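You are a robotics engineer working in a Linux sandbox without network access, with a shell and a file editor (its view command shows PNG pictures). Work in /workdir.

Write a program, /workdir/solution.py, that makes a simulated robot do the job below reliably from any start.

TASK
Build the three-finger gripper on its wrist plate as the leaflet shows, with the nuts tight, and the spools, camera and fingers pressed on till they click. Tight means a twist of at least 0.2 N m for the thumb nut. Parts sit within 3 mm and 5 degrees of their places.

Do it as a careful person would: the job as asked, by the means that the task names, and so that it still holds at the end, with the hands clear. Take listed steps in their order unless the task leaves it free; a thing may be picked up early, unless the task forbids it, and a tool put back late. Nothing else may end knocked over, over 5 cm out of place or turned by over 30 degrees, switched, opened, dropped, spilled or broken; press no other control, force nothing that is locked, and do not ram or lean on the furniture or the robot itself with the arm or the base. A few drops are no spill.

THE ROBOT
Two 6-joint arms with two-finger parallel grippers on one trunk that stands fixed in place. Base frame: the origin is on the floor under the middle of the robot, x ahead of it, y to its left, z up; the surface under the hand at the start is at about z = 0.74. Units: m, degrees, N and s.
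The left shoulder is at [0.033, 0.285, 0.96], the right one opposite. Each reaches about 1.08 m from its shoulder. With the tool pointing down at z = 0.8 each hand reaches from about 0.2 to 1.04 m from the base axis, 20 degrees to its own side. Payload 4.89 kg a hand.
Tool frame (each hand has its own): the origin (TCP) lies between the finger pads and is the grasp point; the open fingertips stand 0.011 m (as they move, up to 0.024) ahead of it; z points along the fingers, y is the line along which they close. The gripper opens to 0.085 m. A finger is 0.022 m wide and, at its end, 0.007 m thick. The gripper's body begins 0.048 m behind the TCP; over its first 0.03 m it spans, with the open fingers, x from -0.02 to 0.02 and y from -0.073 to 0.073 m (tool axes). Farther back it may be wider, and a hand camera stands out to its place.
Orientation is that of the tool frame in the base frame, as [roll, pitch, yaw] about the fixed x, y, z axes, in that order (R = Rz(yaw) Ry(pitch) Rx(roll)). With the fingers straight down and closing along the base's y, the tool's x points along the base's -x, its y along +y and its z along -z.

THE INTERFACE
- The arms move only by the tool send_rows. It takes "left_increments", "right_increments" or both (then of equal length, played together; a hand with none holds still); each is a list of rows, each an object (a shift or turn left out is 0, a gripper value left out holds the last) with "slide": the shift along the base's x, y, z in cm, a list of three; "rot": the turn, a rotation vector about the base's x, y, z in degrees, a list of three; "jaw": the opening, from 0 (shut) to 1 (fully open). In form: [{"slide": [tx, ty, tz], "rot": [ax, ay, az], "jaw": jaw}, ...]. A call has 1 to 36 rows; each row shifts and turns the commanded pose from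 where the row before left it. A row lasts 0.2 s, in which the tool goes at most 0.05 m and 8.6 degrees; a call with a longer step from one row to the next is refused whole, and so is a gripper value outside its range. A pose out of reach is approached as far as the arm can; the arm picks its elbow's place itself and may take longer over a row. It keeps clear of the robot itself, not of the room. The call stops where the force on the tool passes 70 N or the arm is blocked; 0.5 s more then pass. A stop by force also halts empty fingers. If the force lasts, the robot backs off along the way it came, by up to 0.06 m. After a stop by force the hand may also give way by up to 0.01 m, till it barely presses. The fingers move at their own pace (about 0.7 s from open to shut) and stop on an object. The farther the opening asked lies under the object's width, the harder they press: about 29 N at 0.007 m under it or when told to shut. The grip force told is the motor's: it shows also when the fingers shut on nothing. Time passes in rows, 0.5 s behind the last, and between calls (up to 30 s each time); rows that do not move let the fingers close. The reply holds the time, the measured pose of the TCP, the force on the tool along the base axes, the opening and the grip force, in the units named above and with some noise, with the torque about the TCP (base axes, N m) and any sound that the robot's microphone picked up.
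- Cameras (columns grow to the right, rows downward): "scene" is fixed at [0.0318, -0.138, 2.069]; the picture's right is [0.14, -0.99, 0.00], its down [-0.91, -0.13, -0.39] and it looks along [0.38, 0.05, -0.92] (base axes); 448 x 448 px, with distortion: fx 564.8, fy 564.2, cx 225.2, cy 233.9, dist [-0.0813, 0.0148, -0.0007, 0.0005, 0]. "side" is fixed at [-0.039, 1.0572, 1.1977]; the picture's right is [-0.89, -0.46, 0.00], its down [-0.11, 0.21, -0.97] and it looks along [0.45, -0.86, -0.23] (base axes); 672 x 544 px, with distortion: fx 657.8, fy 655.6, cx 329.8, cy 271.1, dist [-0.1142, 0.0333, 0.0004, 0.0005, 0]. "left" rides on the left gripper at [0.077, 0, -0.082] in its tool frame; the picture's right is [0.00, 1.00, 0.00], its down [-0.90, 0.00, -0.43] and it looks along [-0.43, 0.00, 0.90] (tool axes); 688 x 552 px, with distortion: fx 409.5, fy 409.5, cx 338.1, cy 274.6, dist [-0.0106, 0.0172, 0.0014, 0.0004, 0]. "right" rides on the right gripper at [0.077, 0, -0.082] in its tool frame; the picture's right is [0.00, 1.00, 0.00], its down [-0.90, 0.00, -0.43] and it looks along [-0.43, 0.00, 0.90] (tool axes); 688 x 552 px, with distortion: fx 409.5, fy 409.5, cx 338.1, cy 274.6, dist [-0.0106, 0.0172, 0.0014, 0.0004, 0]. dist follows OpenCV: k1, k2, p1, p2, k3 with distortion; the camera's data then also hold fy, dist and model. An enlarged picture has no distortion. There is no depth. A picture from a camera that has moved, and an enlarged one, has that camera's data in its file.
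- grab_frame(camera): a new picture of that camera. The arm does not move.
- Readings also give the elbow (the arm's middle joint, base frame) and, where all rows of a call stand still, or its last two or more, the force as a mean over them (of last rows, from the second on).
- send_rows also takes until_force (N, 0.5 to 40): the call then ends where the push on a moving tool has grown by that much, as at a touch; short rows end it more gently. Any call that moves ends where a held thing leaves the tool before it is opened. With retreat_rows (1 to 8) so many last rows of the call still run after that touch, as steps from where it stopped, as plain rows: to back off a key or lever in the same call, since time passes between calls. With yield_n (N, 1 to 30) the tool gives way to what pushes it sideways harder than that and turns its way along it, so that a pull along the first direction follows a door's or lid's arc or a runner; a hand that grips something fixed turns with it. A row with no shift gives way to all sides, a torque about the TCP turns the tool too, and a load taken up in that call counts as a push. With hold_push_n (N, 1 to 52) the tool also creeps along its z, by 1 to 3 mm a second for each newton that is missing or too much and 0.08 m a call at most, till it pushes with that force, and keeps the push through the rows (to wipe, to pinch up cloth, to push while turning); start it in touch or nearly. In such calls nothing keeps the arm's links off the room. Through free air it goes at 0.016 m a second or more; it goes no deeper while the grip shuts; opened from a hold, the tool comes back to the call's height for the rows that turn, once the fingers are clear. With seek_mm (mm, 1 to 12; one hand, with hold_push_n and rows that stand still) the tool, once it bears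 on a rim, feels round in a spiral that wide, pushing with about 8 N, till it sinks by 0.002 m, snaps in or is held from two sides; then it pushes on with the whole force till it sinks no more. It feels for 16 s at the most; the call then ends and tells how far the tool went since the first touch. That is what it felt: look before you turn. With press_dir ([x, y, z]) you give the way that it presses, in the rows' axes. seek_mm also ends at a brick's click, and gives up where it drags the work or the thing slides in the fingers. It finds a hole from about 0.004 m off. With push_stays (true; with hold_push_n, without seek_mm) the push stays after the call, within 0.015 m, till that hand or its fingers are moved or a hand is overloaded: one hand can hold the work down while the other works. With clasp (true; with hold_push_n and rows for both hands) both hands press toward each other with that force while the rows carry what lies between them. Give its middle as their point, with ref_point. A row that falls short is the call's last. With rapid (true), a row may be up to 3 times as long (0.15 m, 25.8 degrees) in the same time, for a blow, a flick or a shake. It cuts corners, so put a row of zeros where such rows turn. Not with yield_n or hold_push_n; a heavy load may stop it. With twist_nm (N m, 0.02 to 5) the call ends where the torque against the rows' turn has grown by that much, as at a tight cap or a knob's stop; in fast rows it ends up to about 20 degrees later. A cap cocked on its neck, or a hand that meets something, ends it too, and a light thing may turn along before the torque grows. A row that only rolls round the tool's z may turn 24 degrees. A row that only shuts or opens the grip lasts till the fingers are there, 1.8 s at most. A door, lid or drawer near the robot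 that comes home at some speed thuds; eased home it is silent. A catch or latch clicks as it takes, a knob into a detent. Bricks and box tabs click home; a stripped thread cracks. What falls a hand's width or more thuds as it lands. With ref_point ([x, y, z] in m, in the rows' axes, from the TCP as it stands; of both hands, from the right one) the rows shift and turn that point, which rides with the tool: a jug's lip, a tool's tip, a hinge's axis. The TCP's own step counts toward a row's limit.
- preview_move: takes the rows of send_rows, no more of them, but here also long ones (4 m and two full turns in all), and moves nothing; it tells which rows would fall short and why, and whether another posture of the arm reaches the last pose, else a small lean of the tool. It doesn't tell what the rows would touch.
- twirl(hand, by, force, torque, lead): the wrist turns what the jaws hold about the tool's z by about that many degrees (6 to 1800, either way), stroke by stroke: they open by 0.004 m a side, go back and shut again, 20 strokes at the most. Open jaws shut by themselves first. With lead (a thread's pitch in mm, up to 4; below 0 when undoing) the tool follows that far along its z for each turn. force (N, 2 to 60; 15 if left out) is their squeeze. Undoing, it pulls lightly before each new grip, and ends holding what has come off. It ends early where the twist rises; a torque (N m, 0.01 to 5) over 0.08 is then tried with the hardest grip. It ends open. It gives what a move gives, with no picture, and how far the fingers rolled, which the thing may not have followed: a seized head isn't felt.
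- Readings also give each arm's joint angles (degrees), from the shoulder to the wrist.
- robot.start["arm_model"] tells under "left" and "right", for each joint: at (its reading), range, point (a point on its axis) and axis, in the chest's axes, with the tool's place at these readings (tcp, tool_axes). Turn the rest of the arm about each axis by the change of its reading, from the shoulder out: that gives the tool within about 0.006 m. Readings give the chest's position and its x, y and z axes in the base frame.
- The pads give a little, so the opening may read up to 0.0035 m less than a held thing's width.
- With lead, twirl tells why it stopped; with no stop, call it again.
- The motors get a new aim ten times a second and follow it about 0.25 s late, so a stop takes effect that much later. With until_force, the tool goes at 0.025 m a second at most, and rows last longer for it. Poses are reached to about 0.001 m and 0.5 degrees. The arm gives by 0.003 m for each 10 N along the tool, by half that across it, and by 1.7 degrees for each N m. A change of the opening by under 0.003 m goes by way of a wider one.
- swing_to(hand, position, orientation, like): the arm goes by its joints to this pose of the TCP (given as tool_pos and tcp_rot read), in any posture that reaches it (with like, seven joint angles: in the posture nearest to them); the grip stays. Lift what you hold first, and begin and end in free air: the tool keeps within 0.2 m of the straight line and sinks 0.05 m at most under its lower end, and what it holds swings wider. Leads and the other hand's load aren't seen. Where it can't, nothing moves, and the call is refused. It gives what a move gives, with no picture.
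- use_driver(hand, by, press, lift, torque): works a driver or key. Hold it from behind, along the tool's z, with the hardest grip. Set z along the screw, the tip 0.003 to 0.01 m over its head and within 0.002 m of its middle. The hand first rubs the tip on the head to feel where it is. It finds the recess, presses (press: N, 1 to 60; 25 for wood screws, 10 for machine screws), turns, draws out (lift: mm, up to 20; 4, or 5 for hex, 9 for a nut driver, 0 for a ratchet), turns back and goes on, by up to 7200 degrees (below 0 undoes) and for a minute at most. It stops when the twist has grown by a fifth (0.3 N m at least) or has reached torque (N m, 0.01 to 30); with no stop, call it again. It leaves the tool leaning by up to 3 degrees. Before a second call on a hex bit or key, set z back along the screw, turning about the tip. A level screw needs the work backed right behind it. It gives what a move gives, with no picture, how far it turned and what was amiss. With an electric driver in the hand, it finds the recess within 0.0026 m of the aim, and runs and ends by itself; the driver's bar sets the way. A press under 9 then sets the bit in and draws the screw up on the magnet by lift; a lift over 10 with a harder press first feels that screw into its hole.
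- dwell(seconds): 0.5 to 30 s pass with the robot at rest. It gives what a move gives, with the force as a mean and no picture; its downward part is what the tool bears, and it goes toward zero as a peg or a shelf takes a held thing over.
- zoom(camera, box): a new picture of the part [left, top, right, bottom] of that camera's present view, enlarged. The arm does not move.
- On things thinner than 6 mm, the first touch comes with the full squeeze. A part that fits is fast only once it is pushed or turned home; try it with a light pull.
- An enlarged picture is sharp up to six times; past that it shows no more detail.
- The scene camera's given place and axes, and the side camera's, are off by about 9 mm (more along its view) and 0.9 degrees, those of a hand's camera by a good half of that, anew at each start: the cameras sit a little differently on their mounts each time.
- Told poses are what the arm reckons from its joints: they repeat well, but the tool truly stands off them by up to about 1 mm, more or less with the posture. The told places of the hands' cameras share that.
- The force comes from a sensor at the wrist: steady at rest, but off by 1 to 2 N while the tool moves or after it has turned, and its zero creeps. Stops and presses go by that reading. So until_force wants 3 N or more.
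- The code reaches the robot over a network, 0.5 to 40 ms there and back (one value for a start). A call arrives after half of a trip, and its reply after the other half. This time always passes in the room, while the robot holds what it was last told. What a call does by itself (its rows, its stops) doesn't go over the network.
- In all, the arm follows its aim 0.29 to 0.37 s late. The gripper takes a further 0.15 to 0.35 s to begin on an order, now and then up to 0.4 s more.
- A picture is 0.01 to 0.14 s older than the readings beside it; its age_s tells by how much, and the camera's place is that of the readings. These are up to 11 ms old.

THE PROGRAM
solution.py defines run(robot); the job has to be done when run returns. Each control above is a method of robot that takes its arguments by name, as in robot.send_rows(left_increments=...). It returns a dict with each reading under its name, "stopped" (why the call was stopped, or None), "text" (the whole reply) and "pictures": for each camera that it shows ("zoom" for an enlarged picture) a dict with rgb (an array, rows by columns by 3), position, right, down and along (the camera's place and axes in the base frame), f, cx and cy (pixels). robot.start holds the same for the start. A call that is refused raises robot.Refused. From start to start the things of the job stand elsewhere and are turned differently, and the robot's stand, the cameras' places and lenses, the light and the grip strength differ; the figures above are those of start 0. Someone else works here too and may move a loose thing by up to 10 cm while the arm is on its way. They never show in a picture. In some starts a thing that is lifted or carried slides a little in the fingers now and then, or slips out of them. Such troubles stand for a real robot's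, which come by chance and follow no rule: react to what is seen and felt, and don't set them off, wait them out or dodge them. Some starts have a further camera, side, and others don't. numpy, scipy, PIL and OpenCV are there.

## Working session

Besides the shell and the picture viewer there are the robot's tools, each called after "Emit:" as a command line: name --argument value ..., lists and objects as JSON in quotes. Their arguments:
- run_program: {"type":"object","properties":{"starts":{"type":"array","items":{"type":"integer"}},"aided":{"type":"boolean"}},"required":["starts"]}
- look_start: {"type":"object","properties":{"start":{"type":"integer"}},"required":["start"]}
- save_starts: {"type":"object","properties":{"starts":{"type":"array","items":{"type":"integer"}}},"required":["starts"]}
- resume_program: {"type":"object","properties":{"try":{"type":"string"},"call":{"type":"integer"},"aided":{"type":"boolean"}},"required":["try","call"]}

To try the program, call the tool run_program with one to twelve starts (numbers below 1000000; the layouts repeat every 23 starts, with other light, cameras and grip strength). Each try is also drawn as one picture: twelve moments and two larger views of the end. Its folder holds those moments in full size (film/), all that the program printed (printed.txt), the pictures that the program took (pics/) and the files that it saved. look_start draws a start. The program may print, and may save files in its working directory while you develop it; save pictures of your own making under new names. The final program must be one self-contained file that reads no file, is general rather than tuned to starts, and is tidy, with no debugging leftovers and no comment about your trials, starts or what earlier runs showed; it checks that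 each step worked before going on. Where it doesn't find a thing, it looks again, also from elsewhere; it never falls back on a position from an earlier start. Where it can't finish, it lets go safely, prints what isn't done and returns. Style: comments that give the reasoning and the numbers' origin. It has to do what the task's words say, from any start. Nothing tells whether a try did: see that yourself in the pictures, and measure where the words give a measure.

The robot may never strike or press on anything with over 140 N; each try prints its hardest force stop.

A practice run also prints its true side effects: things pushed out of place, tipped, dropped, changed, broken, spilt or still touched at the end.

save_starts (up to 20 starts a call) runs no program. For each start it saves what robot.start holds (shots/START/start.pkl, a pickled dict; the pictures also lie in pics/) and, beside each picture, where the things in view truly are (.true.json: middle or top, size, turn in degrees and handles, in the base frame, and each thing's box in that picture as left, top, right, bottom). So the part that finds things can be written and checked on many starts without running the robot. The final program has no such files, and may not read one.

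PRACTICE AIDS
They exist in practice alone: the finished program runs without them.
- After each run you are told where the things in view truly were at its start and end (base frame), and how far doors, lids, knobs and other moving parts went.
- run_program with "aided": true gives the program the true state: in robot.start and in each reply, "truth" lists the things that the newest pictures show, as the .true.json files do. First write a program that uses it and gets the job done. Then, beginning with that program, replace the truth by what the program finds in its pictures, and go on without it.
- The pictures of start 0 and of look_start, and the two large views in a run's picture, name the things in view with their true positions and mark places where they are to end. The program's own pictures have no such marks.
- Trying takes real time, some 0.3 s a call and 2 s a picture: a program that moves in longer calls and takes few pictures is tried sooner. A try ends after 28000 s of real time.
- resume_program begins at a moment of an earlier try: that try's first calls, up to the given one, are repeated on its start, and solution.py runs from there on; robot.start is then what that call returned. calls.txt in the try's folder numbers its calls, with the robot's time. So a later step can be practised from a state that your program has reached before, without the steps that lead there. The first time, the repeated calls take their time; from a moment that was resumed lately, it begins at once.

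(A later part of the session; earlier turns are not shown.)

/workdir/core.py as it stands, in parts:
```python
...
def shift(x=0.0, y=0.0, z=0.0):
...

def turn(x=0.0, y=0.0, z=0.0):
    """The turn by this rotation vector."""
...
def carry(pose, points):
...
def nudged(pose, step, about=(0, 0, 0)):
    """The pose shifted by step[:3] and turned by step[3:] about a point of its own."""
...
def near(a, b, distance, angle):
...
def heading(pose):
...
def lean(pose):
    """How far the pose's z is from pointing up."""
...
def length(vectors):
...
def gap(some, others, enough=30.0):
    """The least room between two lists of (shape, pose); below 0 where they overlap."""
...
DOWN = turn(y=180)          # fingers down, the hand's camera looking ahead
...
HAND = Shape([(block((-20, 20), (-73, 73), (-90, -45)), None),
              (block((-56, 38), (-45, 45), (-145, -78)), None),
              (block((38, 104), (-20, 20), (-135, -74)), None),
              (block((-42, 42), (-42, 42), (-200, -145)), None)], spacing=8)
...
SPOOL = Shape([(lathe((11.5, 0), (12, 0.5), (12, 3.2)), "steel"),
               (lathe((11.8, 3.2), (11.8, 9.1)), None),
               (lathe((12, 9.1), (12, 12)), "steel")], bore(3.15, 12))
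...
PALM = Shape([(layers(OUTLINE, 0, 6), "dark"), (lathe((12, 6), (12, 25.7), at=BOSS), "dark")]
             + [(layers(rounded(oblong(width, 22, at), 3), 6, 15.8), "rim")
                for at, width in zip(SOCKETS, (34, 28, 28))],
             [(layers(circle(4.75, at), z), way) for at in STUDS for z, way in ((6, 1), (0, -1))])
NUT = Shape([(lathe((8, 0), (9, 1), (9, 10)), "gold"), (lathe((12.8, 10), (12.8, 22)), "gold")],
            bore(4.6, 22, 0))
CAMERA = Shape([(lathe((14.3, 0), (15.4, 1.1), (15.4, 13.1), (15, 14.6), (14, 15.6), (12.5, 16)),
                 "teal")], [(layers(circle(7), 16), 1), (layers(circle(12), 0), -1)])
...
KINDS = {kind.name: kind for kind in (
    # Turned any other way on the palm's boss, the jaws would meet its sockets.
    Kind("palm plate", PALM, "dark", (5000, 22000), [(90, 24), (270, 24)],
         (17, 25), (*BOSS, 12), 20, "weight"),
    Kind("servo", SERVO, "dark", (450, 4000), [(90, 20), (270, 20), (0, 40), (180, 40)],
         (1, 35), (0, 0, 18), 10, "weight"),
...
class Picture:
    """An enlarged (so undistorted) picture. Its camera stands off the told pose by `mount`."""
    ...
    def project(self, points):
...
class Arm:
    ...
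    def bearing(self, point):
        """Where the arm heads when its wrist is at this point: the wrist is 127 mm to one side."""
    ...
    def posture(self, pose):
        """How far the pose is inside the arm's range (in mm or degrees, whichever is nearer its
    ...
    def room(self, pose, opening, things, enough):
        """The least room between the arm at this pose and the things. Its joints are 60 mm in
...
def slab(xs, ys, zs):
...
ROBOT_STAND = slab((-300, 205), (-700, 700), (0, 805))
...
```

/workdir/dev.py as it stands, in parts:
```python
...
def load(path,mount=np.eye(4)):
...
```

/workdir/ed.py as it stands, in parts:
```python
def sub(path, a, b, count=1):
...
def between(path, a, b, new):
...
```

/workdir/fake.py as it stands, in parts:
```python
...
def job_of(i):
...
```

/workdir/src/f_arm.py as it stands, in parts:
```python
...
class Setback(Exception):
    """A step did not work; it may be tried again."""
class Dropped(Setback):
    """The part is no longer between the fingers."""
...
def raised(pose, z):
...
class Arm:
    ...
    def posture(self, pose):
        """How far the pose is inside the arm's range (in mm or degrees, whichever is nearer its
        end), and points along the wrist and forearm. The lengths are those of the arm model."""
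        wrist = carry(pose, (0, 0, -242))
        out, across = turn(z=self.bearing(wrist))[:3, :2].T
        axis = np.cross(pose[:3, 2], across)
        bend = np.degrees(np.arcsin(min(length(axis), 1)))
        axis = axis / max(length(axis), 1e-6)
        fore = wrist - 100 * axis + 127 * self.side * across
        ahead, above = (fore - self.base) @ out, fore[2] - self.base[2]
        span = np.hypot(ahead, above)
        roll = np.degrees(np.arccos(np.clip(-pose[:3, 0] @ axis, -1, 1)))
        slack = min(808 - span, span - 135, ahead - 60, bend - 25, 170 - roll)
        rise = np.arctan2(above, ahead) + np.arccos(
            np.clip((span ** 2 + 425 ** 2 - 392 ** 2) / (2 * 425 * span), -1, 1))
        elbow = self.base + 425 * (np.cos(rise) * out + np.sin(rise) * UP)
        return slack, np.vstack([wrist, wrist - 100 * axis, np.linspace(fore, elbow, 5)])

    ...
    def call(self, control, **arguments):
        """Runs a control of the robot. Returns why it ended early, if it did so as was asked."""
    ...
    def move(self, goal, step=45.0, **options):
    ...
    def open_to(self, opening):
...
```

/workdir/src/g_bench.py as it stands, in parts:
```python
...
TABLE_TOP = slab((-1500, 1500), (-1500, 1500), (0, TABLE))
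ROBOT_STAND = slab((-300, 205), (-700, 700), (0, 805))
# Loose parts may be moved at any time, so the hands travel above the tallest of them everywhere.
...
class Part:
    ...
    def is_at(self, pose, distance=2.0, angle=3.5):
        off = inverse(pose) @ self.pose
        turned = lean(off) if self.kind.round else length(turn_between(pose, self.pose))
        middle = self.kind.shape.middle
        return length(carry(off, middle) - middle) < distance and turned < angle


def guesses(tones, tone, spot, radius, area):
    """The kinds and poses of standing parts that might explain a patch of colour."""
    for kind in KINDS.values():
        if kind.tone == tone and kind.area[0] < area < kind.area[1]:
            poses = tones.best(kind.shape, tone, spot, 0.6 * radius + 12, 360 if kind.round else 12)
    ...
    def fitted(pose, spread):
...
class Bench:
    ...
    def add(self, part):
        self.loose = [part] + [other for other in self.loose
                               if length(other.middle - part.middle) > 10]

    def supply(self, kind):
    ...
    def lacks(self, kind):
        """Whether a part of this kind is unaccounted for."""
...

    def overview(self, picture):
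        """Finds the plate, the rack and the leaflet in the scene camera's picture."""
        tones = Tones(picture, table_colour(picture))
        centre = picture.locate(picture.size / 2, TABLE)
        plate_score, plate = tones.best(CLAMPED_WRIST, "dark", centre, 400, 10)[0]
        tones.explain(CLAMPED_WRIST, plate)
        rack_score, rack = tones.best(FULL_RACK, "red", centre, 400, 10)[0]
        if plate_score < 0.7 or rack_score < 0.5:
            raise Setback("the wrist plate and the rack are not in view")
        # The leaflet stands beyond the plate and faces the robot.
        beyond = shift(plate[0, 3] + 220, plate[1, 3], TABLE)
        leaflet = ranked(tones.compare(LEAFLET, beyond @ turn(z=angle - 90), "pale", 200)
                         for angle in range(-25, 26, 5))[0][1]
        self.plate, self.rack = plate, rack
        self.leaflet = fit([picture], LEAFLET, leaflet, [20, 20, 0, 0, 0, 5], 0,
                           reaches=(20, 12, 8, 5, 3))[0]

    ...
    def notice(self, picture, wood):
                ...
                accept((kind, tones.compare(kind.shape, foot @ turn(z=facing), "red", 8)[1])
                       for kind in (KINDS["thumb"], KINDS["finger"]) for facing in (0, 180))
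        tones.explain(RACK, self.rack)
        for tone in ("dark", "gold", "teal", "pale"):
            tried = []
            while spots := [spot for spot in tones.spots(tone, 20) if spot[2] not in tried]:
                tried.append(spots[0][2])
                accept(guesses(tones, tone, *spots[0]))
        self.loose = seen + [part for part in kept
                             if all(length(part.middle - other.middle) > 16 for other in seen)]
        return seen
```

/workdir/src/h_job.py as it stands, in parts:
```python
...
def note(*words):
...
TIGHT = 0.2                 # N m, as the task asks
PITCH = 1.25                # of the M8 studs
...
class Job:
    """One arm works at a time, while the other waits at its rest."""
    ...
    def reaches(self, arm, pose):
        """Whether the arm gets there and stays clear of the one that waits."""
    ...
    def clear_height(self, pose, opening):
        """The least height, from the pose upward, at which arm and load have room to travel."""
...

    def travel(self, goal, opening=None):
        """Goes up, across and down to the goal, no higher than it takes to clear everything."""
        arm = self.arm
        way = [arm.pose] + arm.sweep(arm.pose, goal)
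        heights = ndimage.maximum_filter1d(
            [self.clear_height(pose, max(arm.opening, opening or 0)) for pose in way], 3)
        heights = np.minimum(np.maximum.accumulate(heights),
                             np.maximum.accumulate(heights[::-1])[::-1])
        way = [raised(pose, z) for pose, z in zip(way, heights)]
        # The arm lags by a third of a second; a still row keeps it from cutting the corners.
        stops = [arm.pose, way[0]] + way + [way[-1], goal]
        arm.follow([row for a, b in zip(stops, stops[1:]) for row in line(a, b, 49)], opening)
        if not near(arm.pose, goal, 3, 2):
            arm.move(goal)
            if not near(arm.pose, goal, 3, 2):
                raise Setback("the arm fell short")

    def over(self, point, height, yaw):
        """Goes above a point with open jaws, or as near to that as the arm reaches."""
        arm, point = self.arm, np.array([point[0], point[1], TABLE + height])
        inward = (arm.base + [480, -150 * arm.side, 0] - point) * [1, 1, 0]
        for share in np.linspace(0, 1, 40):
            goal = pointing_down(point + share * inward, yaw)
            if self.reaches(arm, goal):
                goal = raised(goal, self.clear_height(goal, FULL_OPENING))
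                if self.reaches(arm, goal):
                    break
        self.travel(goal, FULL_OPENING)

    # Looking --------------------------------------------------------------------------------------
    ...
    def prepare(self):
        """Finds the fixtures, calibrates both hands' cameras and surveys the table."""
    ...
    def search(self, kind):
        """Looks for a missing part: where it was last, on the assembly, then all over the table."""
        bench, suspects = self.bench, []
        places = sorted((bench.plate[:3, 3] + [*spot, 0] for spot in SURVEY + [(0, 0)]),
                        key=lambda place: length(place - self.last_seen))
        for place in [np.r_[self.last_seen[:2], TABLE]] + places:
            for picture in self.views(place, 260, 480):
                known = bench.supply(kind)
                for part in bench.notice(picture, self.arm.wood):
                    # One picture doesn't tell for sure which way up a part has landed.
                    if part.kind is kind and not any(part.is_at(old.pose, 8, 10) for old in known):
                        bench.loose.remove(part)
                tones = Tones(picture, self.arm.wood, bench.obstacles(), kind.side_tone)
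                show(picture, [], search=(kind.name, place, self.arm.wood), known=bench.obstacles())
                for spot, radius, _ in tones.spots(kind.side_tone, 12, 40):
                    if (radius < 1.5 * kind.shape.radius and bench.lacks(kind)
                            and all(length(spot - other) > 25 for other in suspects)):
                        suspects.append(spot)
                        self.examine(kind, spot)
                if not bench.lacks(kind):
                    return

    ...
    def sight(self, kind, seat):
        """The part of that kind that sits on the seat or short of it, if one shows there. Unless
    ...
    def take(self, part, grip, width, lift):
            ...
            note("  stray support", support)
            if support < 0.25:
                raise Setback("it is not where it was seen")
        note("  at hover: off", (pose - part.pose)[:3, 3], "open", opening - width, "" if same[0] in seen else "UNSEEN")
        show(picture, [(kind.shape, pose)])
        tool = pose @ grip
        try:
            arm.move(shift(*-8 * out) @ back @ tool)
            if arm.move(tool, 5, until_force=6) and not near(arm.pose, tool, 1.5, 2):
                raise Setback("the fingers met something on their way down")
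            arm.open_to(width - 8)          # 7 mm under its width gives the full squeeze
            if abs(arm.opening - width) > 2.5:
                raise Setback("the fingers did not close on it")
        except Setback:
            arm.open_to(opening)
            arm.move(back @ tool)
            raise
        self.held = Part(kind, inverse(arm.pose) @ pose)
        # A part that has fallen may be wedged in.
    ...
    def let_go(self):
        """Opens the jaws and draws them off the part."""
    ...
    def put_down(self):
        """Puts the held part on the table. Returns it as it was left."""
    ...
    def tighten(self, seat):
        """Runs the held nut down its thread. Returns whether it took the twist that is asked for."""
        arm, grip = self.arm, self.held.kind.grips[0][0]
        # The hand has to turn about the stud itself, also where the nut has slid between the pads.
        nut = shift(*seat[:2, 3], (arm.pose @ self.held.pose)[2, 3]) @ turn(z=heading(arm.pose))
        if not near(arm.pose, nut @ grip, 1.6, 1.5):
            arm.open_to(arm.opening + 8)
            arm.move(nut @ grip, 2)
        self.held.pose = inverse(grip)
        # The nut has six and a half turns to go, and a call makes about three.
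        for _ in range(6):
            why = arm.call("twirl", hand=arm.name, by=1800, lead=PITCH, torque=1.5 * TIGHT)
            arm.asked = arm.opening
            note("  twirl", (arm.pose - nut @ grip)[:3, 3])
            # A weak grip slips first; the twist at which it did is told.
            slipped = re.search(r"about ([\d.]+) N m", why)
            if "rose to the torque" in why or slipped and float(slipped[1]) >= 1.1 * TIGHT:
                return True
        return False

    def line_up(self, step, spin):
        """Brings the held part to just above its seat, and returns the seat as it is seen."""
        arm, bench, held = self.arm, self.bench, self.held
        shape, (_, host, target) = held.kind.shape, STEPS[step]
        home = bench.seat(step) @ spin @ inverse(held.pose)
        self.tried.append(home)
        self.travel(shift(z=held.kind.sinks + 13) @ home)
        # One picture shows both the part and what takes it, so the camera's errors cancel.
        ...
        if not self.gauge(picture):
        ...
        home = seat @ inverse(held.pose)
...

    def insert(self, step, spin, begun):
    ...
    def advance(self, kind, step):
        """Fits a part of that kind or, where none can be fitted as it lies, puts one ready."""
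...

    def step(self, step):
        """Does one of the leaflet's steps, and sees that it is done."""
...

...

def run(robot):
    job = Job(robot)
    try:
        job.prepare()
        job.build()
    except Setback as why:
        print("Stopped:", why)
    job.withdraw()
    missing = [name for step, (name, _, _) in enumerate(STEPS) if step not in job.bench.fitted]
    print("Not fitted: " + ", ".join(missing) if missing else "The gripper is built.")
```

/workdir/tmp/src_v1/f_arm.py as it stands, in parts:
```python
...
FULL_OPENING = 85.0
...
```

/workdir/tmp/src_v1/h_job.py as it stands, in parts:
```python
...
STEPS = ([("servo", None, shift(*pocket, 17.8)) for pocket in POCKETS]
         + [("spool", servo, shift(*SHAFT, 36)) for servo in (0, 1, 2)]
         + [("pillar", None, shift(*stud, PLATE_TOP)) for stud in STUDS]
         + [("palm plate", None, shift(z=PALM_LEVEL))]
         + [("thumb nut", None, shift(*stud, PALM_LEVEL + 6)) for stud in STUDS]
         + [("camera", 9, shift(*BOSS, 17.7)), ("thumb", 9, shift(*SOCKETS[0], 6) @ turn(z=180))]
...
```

```bash
cd /workdir && cat > tr.py <<'EOF'
from fake import *
import re, collections
D=pickle.load(open('runs/014_start4/reach.pkl','rb'))
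j=job_of(0); R=[];W=[]
for n,pose,k,t in D:
    self=getattr(j,n)
    why='ok' if 'every row' in t else 'body' if 'body' in t else 'joint'
    wrist = carry(pose, (0, 0, -242))
    out, across = turn(z=self.bearing(wrist))[:3, :2].T
    axis = np.cross(pose[:3, 2], across)
    bend = np.degrees(np.arcsin(min(length(axis), 1)))
    axis = axis / max(length(axis), 1e-6)
    fore = wrist - 100 * axis + 127 * self.side * across
    ahead, above = (fore - self.base) @ out, fore[2] - self.base[2]
    span = np.hypot(ahead, above)
    roll = np.degrees(np.arccos(np.clip(-pose[:3, 0] @ axis, -1, 1)))
    stand=self.room(pose,30,[ROBOT_STAND],60)
    hand=carry(pose,HAND.points); r=length(hand[:,:2]-self.base[:2]).min()
    R.append((ahead,above,span,bend,roll,stand,r,length((wrist-self.base)[:2]),self.posture(pose)[0],lean(pose@DOWN),*pose[:3,3]*[1,self.side,1])); W.append(why)
R=np.array(R);W=np.array(W)
ahead,above,span,bend,roll,stand,r,wr,sl,tilt=R.T[:10]
base=(stand>1)&(sl>4)
for sp in (139,150,160,170,180):
  for ah in (64,75,85,100):
    for rr in (0,90,120):
        m=base&(span>sp)&(ahead>ah)&(r>rr); print((sp,ah,rr),(m&(W!='ok')).sum(),(m&(W=='ok')).sum(),end=' | ')
    print()
m=base&(span>155)&(W!='ok'); print(R[m].round())
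print('stand<1 ok',((stand<1)&(sl>20)&(W=='ok')).sum(),((stand<1)&(sl>20)&(W!='ok')).sum())
m=(stand<1)&(sl>20)&(W=='ok'); print(R[m][:,[5,9,10,11,12]].round()[np.argsort(stand[m])][:12])
print('roll',np.sort(roll[W=='joint'])[:8], np.sort(roll[W=='ok'])[-5:])
EOF
python3 tr.py 2>&1 | sed -e 's/  */ /g' | cut -c1-170 | head -70
```

```text
(139, 64, 0) 35 1446 | (139, 64, 90) 33 1446 | (139, 64, 120) 27 1436 | 
(139, 75, 0) 28 1427 | (139, 75, 90) 27 1427 | (139, 75, 120) 24 1421 | 
(139, 85, 0) 24 1413 | (139, 85, 90) 23 1413 | (139, 85, 120) 21 1408 | 
(139, 100, 0) 19 1387 | (139, 100, 90) 18 1387 | (139, 100, 120) 17 1383 | 
(150, 64, 0) 16 1446 | (150, 64, 90) 14 1446 | (150, 64, 120) 11 1436 | 
(150, 75, 0) 11 1427 | (150, 75, 90) 10 1427 | (150, 75, 120) 9 1421 | 
(150, 85, 0) 11 1413 | (150, 85, 90) 10 1413 | (150, 85, 120) 9 1408 | 
(150, 100, 0) 9 1387 | (150, 100, 90) 8 1387 | (150, 100, 120) 7 1383 | 
(160, 64, 0) 12 1432 | (160, 64, 90) 10 1432 | (160, 64, 120) 7 1422 | 
(160, 75, 0) 7 1413 | (160, 75, 90) 6 1413 | (160, 75, 120) 5 1407 | 
(160, 85, 0) 7 1399 | (160, 85, 90) 6 1399 | (160, 85, 120) 5 1394 | 
(160, 100, 0) 6 1377 | (160, 100, 90) 5 1377 | (160, 100, 120) 4 1373 | 
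(170, 64, 0) 11 1409 | (170, 64, 90) 9 1409 | (170, 64, 120) 7 1399 | 
(170, 75, 0) 6 1390 | (170, 75, 90) 5 1390 | (170, 75, 120) 5 1384 | 
(170, 85, 0) 6 1376 | (170, 85, 90) 5 1376 | (170, 85, 120) 5 1371 | 
(170, 100, 0) 5 1355 | (170, 100, 90) 4 1355 | (170, 100, 120) 4 1351 | 
(180, 64, 0) 10 1396 | (180, 64, 90) 8 1396 | (180, 64, 120) 6 1386 | 
(180, 75, 0) 5 1377 | (180, 75, 90) 4 1377 | (180, 75, 120) 4 1371 | 
(180, 85, 0) 5 1363 | (180, 85, 90) 4 1363 | (180, 85, 120) 4 1358 | 
(180, 100, 0) 4 1342 | (180, 100, 90) 3 1342 | (180, 100, 120) 3 1338 | 
[[123. 122. 173. 69. 158. 20. 136. 235. 12. 46. 246. 304. 847.]
 [356. 129. 379. 47. 114. 58. 336. 470. 22. 46. 135. 26. 890.]
 [145. 165. 219. 60. 154. 59. 164. 250. 16. 53. 232. 612. 907.]
 [147. 59. 158. 58. 155. 18. 165. 247. 15. 57. 308. 332. 810.]
 [136. 136. 193. 61. 19. 60. 145. 232. 36. 60. 185. 631. 893.]
 [117. 109. 160. 84. 12. 2. 118. 242. 25. 28. 238. 380. 809.]
 [ 75. 178. 194. 90. 1. 60. 127. 216. 15. 0. 132. 624. 896.]
 [ 65. 184. 195. 90. 93. 60. 139. 208. 5. 0. 267. 445. 902.]
 [ 69. 177. 190. 79. 11. 60. 21. 189. 9. 46. 142. 393. 897.]
 [121. 189. 225. 69. 40. 60. 78. 248. 44. 30. 191. 433. 902.]
 [ 75. 182. 197. 71. 23. 60. 115. 200. 15. 40. 238. 319. 898.]
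 [ 98. 198. 221. 78. 151. 60. 136. 230. 19. 24. 265. 379. 901.]
 [ 67. 180. 192. 90. 5. 60. 118. 210. 7. 0. 160. 235. 898.]]
stand<1 ok 38 40
[[-54. 35. 162. 661. 775.]
 [-29. 0. 177. 38. 799.]
 [-28. 0. 191. -9. 797.]
 [-25. 0. 199. 82. 773.]
 [-25. 0. 181. 665. 803.]
 [-22. 20. 205. 551. 805.]
 [-21. 6. 197. 142. 766.]
 [-21. 0. 224. -26. 764.]
 [-20. 0. 147. 66. 809.]
 [-19. 16. 206. -34. 808.]
 [-18. 34. 202. 2. 810.]
 [-13. 0. 230. 27. 773.]]
roll [ 3.09 175.91 176.17 176.3 176.33 176.53 176.64 176.64] [177.25 177.45 177.81 178.26 178.71]
```

```bash
cd /workdir && cat >> tr.py <<'EOF'
print()
for xs in (205,195,185,175,165):
  for zs in (785,805,825):
    S=slab((-300,xs),(-700,700),(0,zs)); m=np.flatnonzero((span>152)&(ahead>75)&(r>139)&(sl>4)&(stand<40))
    rm=np.array([getattr(j,D[i][0]).room(D[i][1],85,[S],60) for i in m])
    print((xs,zs),'pass ok',((rm>1)&(W[m]=='ok')).sum(),'pass bad',((rm>1)&(W[m]!='ok')).sum(),end=' | ')
  print((W[m]=='ok').sum(),(W[m]!='ok').sum())
EOF
python3 tr.py 2>&1 | tail -5; grep -h "> twirl" runs/013_*/log.txt runs/012_*/log.txt| sed -e 's/^.*> twirl//' -e 's/rolled by [0-9]*/rolled/' -e 's/[0-9]* strokes/N strokes/' | cut -c1-200 | sed -e 's/[0-9]* degrees/N deg/' | sort | uniq -c | sort -rn | head -20; for s in 1 3 6 7 8 10 13; do echo -n "$s: $(grep -c snap runs/013_start$s/log.txt) $(grep -c pop runs/013_start$s/log.txt) $(grep -c ' seek ' runs/013_start$s/log.txt) | "; done; nproc; python3 mont.py tmp/m.png 3 0.7 runs/013_start8/ov_032_00[1-6].jpg
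```

```text
(205, 785) pass ok 201 pass bad 19 | (205, 805) pass ok 161 pass bad 2 | (205, 825) pass ok 134 pass bad 1 | 221 47
(195, 785) pass ok 205 pass bad 19 | (195, 805) pass ok 176 pass bad 2 | (195, 825) pass ok 151 pass bad 1 | 221 47
(185, 785) pass ok 212 pass bad 19 | (185, 805) pass ok 188 pass bad 2 | (185, 825) pass ok 164 pass bad 2 | 221 47
(175, 785) pass ok 214 pass bad 19 | (175, 805) pass ok 197 pass bad 2 | (175, 825) pass ok 172 pass bad 2 | 221 47
(165, 785) pass ok 218 pass bad 19 | (165, 805) pass ok 205 pass bad 2 | (165, 825) pass ok 187 pass bad 2 | 221 47
     25  ['fingers rolled: 900.0', 'strokes: 6']
      9  ['fingers rolled: 1050.0', 'strokes: 7']
      6  ['fingers rolled: 1060.0', 'strokes: 7']
      4  ['fingers rolled: 1120.0', 'strokes: 7']
      3  ['fingers rolled: 233.0', 'strokes: 4', 'stopped: the twist at the wrist rose to the torque asked for']
      2  ['fingers rolled: 990.0', 'strokes: 7']
      2  ['fingers rolled: 1110.0', 'strokes: 7']
      1  ['fingers rolled: 477.0', 'strokes: 9']
      1  ['fingers rolled: 443.0', 'strokes: 7']
      1  ['fingers rolled: 427.0', 'strokes: 8']
      1  ['fingers rolled: 415.0', 'strokes: 10', 'stopped: the twist at the wrist rose to the torque asked for']
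      1  ['fingers rolled: 314.0', 'strokes: 7']
      1  ['fingers rolled: 297.0', 'strokes: 5', 'stopped: the twist at the wrist rose to the torque asked for']
      1  ['fingers rolled: 294.0', 'strokes: 4', 'stopped: the twist at the wrist rose to the torque asked for']
      1  ['fingers rolled: 29.0', 'strokes: 2', 'stopped: the twist at the wrist rose to the torque asked for']
      1  ['fingers rolled: 283.0', 'strokes: 7', 'stopped: it turns too hard, or theN strokes slip, at about 0.27 N m']
      1  ['fingers rolled: 271.0', 'strokes: 5', 'stopped: the twist at the wrist rose to the torque asked for']
      1  ['fingers rolled: 259.0', 'strokes: 4', 'stopped: it turns too hard, or theN strokes slip, at about 0.27 N m']
      1  ['fingers rolled: 233.0', 'strokes: 4', 'stopped: it turns too hard, or theN strokes slip, at about 0.28 N m']
      1  ['fingers rolled: 233.0', 'strokes: 4', 'stopped: it turns too hard, or theN strokes slip, at about 0.23 N m']
1: 7 0 2 | 3: 7 0 1 | 6: 7 0 1 | 7: 7 0 2 | 8: 7 0 2 | 10: 7 0 2 | 13: 7 0 2 | 2
```

View /workdir/tmp/m.png

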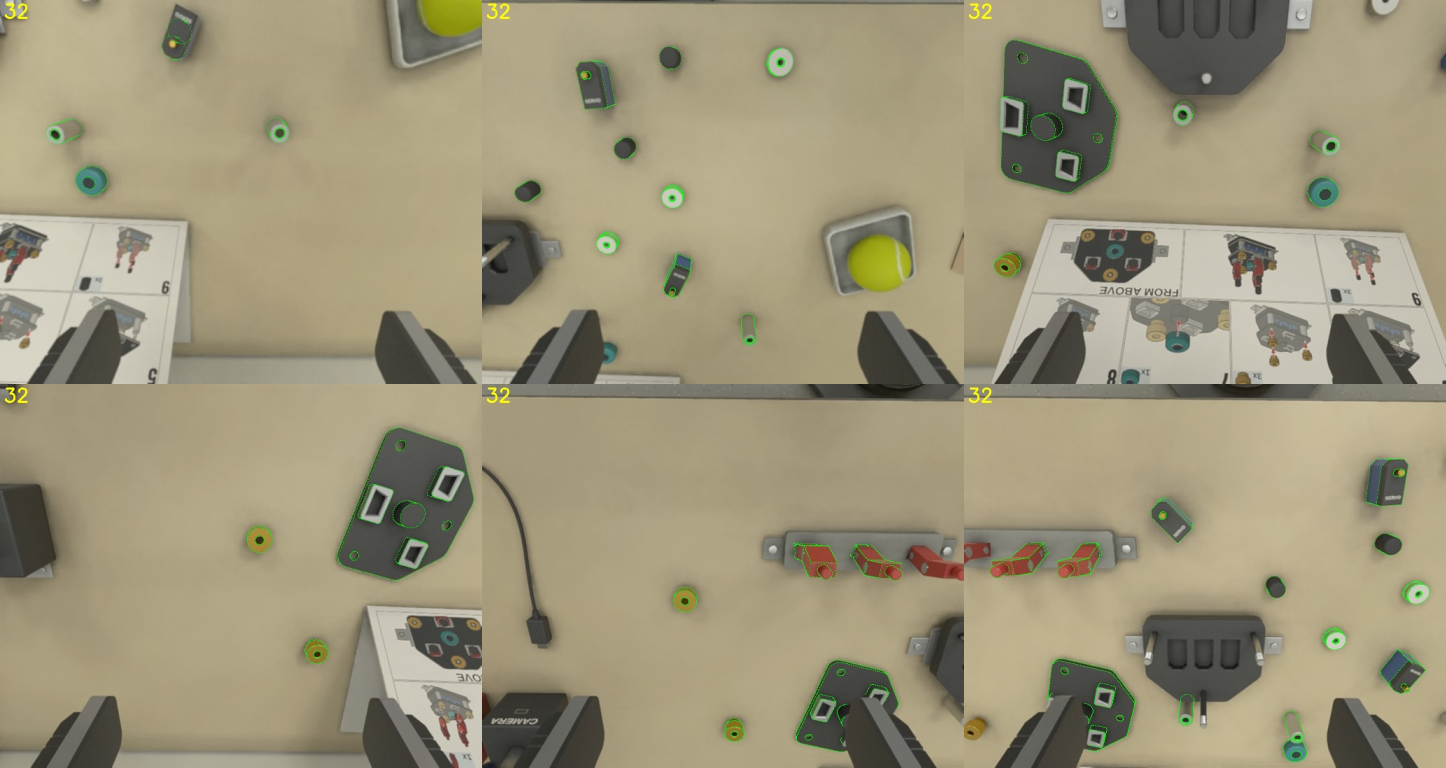

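```bash
cd /workdir && cat > st.py <<'EOF'
"""Loads a saved job state offline."""
from dev import *
import core, pickle
class U(pickle.Unpickler):
    def persistent_load(s,p): return getattr(core,p[1]) if p[0]=='g' else core.KINDS[p[1]] if p[0]=='k' else None
def state(path): return U(open('/workdir/runs/'+path,'rb')).load()
EOF
cat dev.py | head -20; python3 -c "
from st import *
j=state('013_start8/state_032.pkl')
for p in sorted(j.bench.loose,key=lambda p:p.kind.name): print(p.kind.name,p.pose[:2,3].round(),round(heading(p.pose)),end='; ')
"; echo; for s in 013_start1 013_start3 013_start6 013_start7 013_start8 013_start10 013_start13 012_start9 012_start12; do echo -n "$s: "; grep -h -A1 "> twirl" runs/$s/log.txt | grep -v '^--' | sed -e "s/.*rolled: \([0-9]*\).0', 'strokes: \([0-9]*\)'/\1\/\2/" -e "s/, 'stopped: the twist.*/ ROSE/" -e "s/, 'stopped.*about/ SLIP/" -e 's/^\[.*twirl \[.* \(-*[0-9.]*[0-9]\) *\]/z\1/' -e "s/ N m'//" -e 's/\]//' | tr '\n' ' '; echo; done
```

```text
import json,cv2,numpy as np
import core
from core import *
from mont import mont
np.set_printoptions(precision=2,suppress=True,linewidth=170)
def load(path,mount=np.eye(4)):
    d=json.load(open(path+'.json')); d['rgb']=cv2.imread(path+'.png')[:,:,::-1].copy(); return Picture(d,mount)
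def draw(p,items,k=1,crop=False,gamma=0.7):
    im=cv2.resize((255*(p.rgb/255)**gamma).astype(np.uint8)[:,:,::-1],None,fx=k,fy=k,interpolation=cv2.INTER_CUBIC); pts=[]
    for it in items:
        o=Outline(p,*it); pts.append(o.at)
        for u in (o.at+.5)*k-.5:
            x,y=int(round(u[0])),int(round(u[1])); im[y,x]=(0,255,0)
    if crop:
        a=np.vstack(pts)*k; lo=np.maximum(a.min(0)-25,0).astype(int); hi=(a.max(0)+25).astype(int); im=im[lo[1]:hi[1],lo[0]:hi[0]]
    return im
def desc(T): return '%s h%.2f l%.2f'%(T[:3,3],heading(T),lean(T))
import pickle
def startpic(i,c):
    d=dict(pickle.load(open(f'/workdir/shots/{i}/start.pkl','rb'))['pictures'][c])
camera [675.  31.] 0; finger [ 387. -280.] -89; finger [ 387. -222.] -90; finger tip [428. -21.] 0; finger tip [379.  94.] 0; finger tip [293. 148.] 0; finger tip [545. 135.] 0; palm plate [ 606. -265.] -15; pillar [620.  20.] 0; pillar [ 593. -123.] 0; pillar [617. 236.] 0; servo [316.  75.] 94; servo [535. 143.] -115; servo [ 353. -135.] 134; spool [435. 142.] 0; spool [495.  58.] 0; spool [296. 253.] 0; thumb [ 387. -341.] 89; thumb nut [ 633. -412.] 0; thumb nut [ 442. -472.] 0; thumb nut [ 769. -339.] 0; 
013_start1: 1120/7 z-2.22 900/6 z-4.42 126/3 ROSE z-4.42 1080/7 z-2.31 900/6 z-4.41 218/5 ROSE z-4.91 1050/7 z-3.11 900/6 z-5.01 224/4 ROSE z-5.21 
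013_start3: 990/7 z-3.7 900/6 z-5.7 297/5 ROSE z-6.9 1060/7 z-3.73 900/6 z-5.93 477/9 z-6.73 314/7 z-6.63 29/2 ROSE z-6.53 1050/7 z-3.64 900/6 z-6.14 271/5 ROSE z-6.24 
013_start6: 1120/7 z-2.22 900/6 z-5.12 176/3 ROSE z-5.82 1060/7 z-3.48 900/6 z-5.78 232/4 ROSE z-6.18 1050/7 z-1.27 900/6 z-3.77 283/7 SLIP 0.27 z-3.87 
013_start7: 1110/7 z-2.74 900/6 z-4.64 202/5 SLIP 0.26 z-4.54 1050/7 z-2.26 900/6 z-5.26 233/4 SLIP 0.23 z-5.36 1030/7 z-1.4 900/6 z-2.9 259/4 SLIP 0.27 z-3.1 
013_start8: 1120/7 z-2.87 900/6 z-4.67 427/8 z-4.67 163/4 SLIP 0.27 z-4.87 1050/7 z-2.41 900/6 z-4.21 233/4 SLIP 0.28 z-4.41 1050/7 z-3.64 900/6 z-5.14 443/7 z-5.54 102/4 ROSE z-4.84 
013_start10: 1050/7 z-3.51 900/6 z-6.81 228/6 ROSE z-6.61 1060/7 z-2.83 900/6 z-5.33 233/4 ROSE z-5.53 1050/7 z-1.75 900/6 z-4.15 233/4 ROSE z-4.55 
013_start13: 1110/7 z-3.37 900/6 z-6.47 152/3 ROSE z-6.77 1060/7 z-2.45 900/6 z-4.85 415/10 ROSE z-5.95 1060/7 z-1.92 900/6 z-4.62 223/5 ROSE z-5.22 
012_start9: 990/7 z-2.63 900/6 z-4.93 294/4 ROSE z-5.13 1060/7 z-3.94 900/6 z-6.94 202/4 ROSE z-7.64 1050/7 z-1.67 900/6 z-4.87 233/4 ROSE z-4.97 
012_start12: 1120/7 z-2.24 900/6 z-3.94 140/3 SLIP 0.29 z-4.64 
```

```bash
cd /workdir && python3 -c "
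from dev import *
for i in (0,2,4,9):
    d=pickle.load(open(f'shots/{i}/start.pkl','rb'))['pictures']['scene']; p=Picture(d)
    for y in (0,-200):
        pts=np.array([(x,y,797) for x in range(100,260,10)]); px=p.project(pts).round().astype(int)
        print(i,y,[int(p.rgb[v,u].mean()) if 0<=v<p.rgb.shape[0] else -1 for u,v in px])
"
```

```text
0 0 [66, 65, 63, 62, 60, 61, 60, 57, 56, 57, 77, 87, 88, 85, 86, 86]
0 -200 [49, 48, 50, 49, 49, 49, 47, 44, 45, 42, 91, 89, 88, 91, 88, 88]
2 0 [49, 49, 50, 51, 49, 49, 51, 50, 4, 26, 34, 36, 38, 31, 41, 47]
2 -200 [37, 39, 41, 41, 40, 39, 40, 40, 72, 69, 67, 65, 64, 62, 60, 58]
4 0 [58, 61, 59, 60, 61, 55, 57, 49, 50, 53, 139, 141, 141, 141, 139, 143]
4 -200 [51, 52, 51, 52, 50, 47, 48, 75, 74, 77, 127, 128, 127, 121, 119, 115]
9 0 [69, 68, 68, 68, 67, 67, 57, 68, 47, 49, 59, 58, 47, 60, 83, 105]
9 -200 [57, 57, 54, 53, 48, 46, 47, 122, 114, 109, 105, 102, 102, 103, 101, 101]
```

```bash
cd /workdir && python3 -c "
from st import *
for s in (1,3,4,6,7,8,10,13):
    j=state(f'013_start{s}/state_032.pkl'); b=j.bench
    P=np.array([p.pose[:2,3]-b.plate[:2,3] for p in b.loose]); print(s,b.plate[:2,3].round(),round(heading(b.plate)),P.min(0).round(),P.max(0).round(),(b.leaflet-b.plate)[:2,3].round(),[ (c.corners.min(0)[:2]-b.plate[:2,3]).round().tolist()+(c.corners.max(0)[:2]-b.plate[:2,3]).round().tolist() for c,_ in b.clutter])
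"; cat ed.py
```

```text
1 [ 507. -199.] -90 [-219. -448.] [149. 349.] [196. -40.] [[-210.0, 410.0, -100.0, 510.0], [80.0, -640.0, 170.0, -540.0]]
3 [557. -99.] -90 [-139. -446.] [257. 365.] [215. -43.] [[20.0, 470.0, 140.0, 590.0], [80.0, -640.0, 170.0, -540.0]]
4 [ 457. -100.] -90 [-211. -349.] [125. 358.] [199.  40.] [[-20.0, 470.0, 100.0, 590.0], [80.0, -640.0, 200.0, -540.0]]
6 [ 607. -100.] -90 [-219. -366.] [169. 334.] [224. -23.] [[10.0, 480.0, 110.0, 580.0], [80.0, -590.0, 170.0, -540.0]]
7 [ 606. -150.] -90 [-194. -346.] [177. 336.] [224.  92.] [[-220.0, 410.0, -100.0, 530.0], [80.0, -640.0, 170.0, -540.0]]
8 [ 507. -101.] -90 [-214. -371.] [261. 354.] [215.  28.] [[-50.0, 430.0, 60.0, 550.0], [80.0, -640.0, 180.0, -540.0]]
10 [ 607. -250.] -90 [-212. -396.] [162. 345.] [229. -27.] [[-30.0, 370.0, 100.0, 490.0], [80.0, -640.0, 170.0, -540.0]]
13 [ 508. -150.] -90 [-217. -302.] [ 81. 298.] [212. -92.] [[0.0, 410.0, 110.0, 530.0], [80.0, -640.0, 170.0, -540.0]]
def sub(path, a, b, count=1):
    path='/workdir/'+path
    s=open(path).read(); assert a in s, (path,a); open(path,'w').write(s.replace(a,b,count))
def between(path, a, b, new):
    path='/workdir/'+path
    s=open(path).read(); i=s.index(a); j=s.index(b,i) if b else len(s); open(path,'w').write(s[:i]+new+s[j:])
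```

```bash
cd /workdir && cat > /tmp/e1.py <<'EOF'
import sys; sys.path.insert(0,'/workdir')
from ed import *
sub('src/f_arm.py','''        slack = min(808 - span, span - 135, ahead - 60, bend - 25, 170 - roll)
''','''        # Nearer to its own shoulder than this, the robot holds the hand back.
        beside = length((carry(pose, HAND.corners) - self.base)[:, :2]).min()
        slack = min(808 - span, span - 148, ahead - 70, beside - 135, bend - 25, 170 - roll)
''')
sub('src/g_bench.py','slab((-300, 205), (-700, 700), (0, 805))','slab((-300, 185), (-700, 700), (0, 805))')
sub('src/g_bench.py','''        self.loose = seen + [part for part in kept
                             if all(length(part.middle - other.middle) > 16 for other in seen)]
''','''        self.loose = seen + [part for part in kept if not part.clashes(seen)]
''')
sub('src/g_bench.py','''        self.loose = [part] + [other for other in self.loose
                               if length(other.middle - part.middle) > 10]
''','''        self.loose = [part] + [other for other in self.loose if not other.clashes([part])]
''')
sub('src/g_bench.py','''        return length(carry(off, middle) - middle) < distance and turned < angle
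''','''        return length(carry(off, middle) - middle) < distance and turned < angle

    def clashes(self, others):
        """Whether one of the others takes up the room where this part was thought to be."""
        return any(length(other.middle - self.middle) < 10 or gap([self.body], [other.body], 0) < -4
                   for other in others)
''')
sub('src/g_bench.py','''    def overview(self, picture):''','''    def within(self, point):
        """Whether a point is on this job's stretch of the table; others work on either side."""
        x, y = (point - self.plate[:3, 3])[:2]
        return -290 < x < 380 and abs(y) < 580

    def overview(self, picture):''')
J='src/h_job.py'
sub(J,'''    def travel(self, goal, opening=None):''','''    def travel(self, goal, opening=None, exactly=True):''')
sub(J,'''        if not near(arm.pose, goal, 3, 2):
            arm.move(goal)''','''        if exactly and not near(arm.pose, goal, 3, 2):
            arm.move(goal)''')
sub(J,'''        self.travel(goal, FULL_OPENING)
''','''        self.travel(goal, FULL_OPENING, exactly=False)
''')
sub(J,'''                    if (radius < 1.5 * kind.shape.radius and bench.lacks(kind)
''','''                    if (radius < 1.5 * kind.shape.radius and bench.within(spot) and bench.lacks(kind)
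''')
sub(J,'''            if arm.move(tool, 5, until_force=6) and not near(arm.pose, tool, 1.5, 2):
                raise Setback("the fingers met something on their way down")
''','''            touched = arm.move(tool, 5, until_force=6)
            if not near(arm.pose, tool, 1.5 if touched else 3, 2):
                raise Setback("the fingers did not get down beside it")
''')
between(J,'''        # The nut has six and a half turns''','''    def line_up''','''        # The nut has six and a half turns to go, and a call makes about three.
        asked, twist = 1.5 * TIGHT, 0.0
        for _ in range(7):
            why = arm.call("twirl", hand=arm.name, by=1800, lead=PITCH, torque=asked)
            arm.asked = arm.opening
            note("  twirl", (arm.pose - nut @ grip)[:3, 3])
            if "rose to the torque" in why:
                twist = asked
            elif slipped := re.search(r"about ([\\d.]+) N m", why):     # a weak grip slips first
                twist = max(twist, float(slipped[1]))
            if twist >= 1.25 * TIGHT:
                break
        return twist > TIGHT

''')
between(J,'''    def step(self, step):''','''def run(robot):''','''    def confirm(self, kind, step):
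        """Looks at the seat if a part was last seen there. Returns whether the step is done."""
        bench, seat = self.bench, self.bench.seat(step)
        if not self.held and length((self.last_seen - seat[:3, 3])[:2]) < 25:
            part = self.sight(kind, seat)
            if part and self.fast and part.is_at(seat):
                bench.fitted[step] = Part(kind, seat)
            elif part:
                bench.add(part)
        return step in bench.fitted

    @contextlib.contextmanager
    def attempt(self, name):
        """Reports a setback, and goes on."""
        try:
            yield
        except Setback as why:
            print(f"{name}: {why}")
            note("  SETBACK", why, self.arm.pose[:3, 3])
            if isinstance(why, Dropped) and self.held:
                with self.attempt(name):
                    self.let_go()

    def step(self, step):
        """Does one of the leaflet's steps, and sees that it is done."""
        kind = KINDS[STEPS[step][0]]
        self.fast, self.tried = kind.joint == "weight", []
        for _ in range(14):
            with self.attempt(kind.name):
                if self.held:
                    self.put_down()
                self.advance(kind, step)
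            with self.attempt(kind.name):
                if self.confirm(kind, step):
                    return
        raise Setback(f"the {kind.name} could not be fitted")

    def build(self):
        for step in range(len(STEPS)):
            if step not in self.bench.fitted:
                self.step(step)

    def withdraw(self):
        """Puts down what is still held, and takes the hand clear of the work."""
        for _ in range(3):
            with self.attempt("withdrawing"):
                if self.held:
                    self.put_down()
                return self.travel(self.arm.rest)


''')
between(J,'''def run(robot):''',None,'''def run(robot):
    job = Job(robot)
    with job.attempt("Stopped"):
        job.prepare()
        job.build()
    if job.bench.plate is not None:
        job.withdraw()
    missing = [name for step, (name, _, _) in enumerate(STEPS) if step not in job.bench.fitted]
    print("Not fitted: " + ", ".join(missing) if missing else "The gripper is built.")
''')
EOF
python3 /tmp/e1.py && cat > x_stress.py <<'EOF'

# Development only: drops parts on purpose to exercise the recovery, and skips the slow twirls.
_line_up, _sight = Job.line_up, Job.sight
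def _dropping(self, step, spin):
    rng = np.random.default_rng(int(self.robot.start['pictures']['scene']['f'] * 10) + 1000 * step)
    done = self.__dict__.setdefault('dropped', set())
    if step in DROP and step not in done:
        done.add(step); arm, kind = self.arm, self.held.kind
        for _ in range(30):
            tilt = rng.uniform(25, 85) * (0.15 if kind.shape is PALM else 1); a = rng.uniform(0, 2 * np.pi)
            if kind.shape in (SPOOL, CAMERA, NUT): tilt = rng.uniform(60, 88)
            goal = nudged(shift(z=rng.uniform(50, 90)) @ arm.pose, np.r_[0, 0, 0, tilt * np.cos(a), tilt * np.sin(a), 0])
            goal = raised(goal, self.clear_height(goal, 50))
            if self.reaches(arm, goal) and arm.posture(goal)[0] > 20 and goal[2, 3] < arm.pose[2, 3] + 130: break
        else: goal = shift(z=90) @ arm.pose
        self.travel(goal); w = arm.opening
        note("  DROP", kind.name, goal[:3, 3], lean(goal @ DOWN))
        arm.open_to(w + 20)
        raise Dropped("dropped on purpose")
    return _line_up(self, step, spin)
Job.line_up = _dropping
Job.tighten = lambda self, seat: True
Job.sight = lambda self, kind, seat: Part(kind, seat) if kind.joint == "thread" and self.fast else _sight(self, kind, seat)
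def _build(self):
    failed = set()
    for step, (name, host, _) in enumerate(STEPS):
        if step in self.bench.fitted or host in failed: continue
        try: self.step(step)
        except Exception as why:
            note("FAILED", name, traceback.format_exc()[-600:] if not isinstance(why, Setback) else why); failed.add(step)
            self.bench.fitted[step] = Part(KINDS[name], self.bench.seat(step))
    note("END failed", failed)
Job.build = _build
DROP = (0, 3, 6, 9, 10, 13, 14, 16, 17)
EOF
./build.sh dbg.py x_stress.py && python3 t10.py 0 2 5 9 11 12 2>&1 | tail -8 | cut -c1-200; python3 fake.py | cut -c1-150
```

```text
[(array([  0., 440.]), array([100., 110.])), (array([  80., -640.]), array([ 90., 100.]))]
5 20 lacks [] (np.float64(10.9), 'palm plate') 4.2
[(array([-30., 450.]), array([110., 120.])), (array([  80., -620.]), array([60., 80.]))]
9 20 lacks [] (np.float64(11.0), 'palm plate') 5.0
[(array([-220.,  430.]), array([100., 100.])), (array([  80., -640.]), array([ 90., 100.]))]
11 20 lacks [] (np.float64(12.2), 'palm plate') 4.8
[(array([  0., 390.]), array([110., 100.])), (array([  80., -640.]), array([ 90., 100.]))]
12 20 lacks [] (np.float64(11.9), 'palm plate') 4.1Traceback (most recent call last):
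  File "/workdir/fake.py", line 14, in <module>
    m,g,w=j.plan_shift(j.right,p)
    ^^^^^
ValueError: too many values to unpack (expected 3)
```

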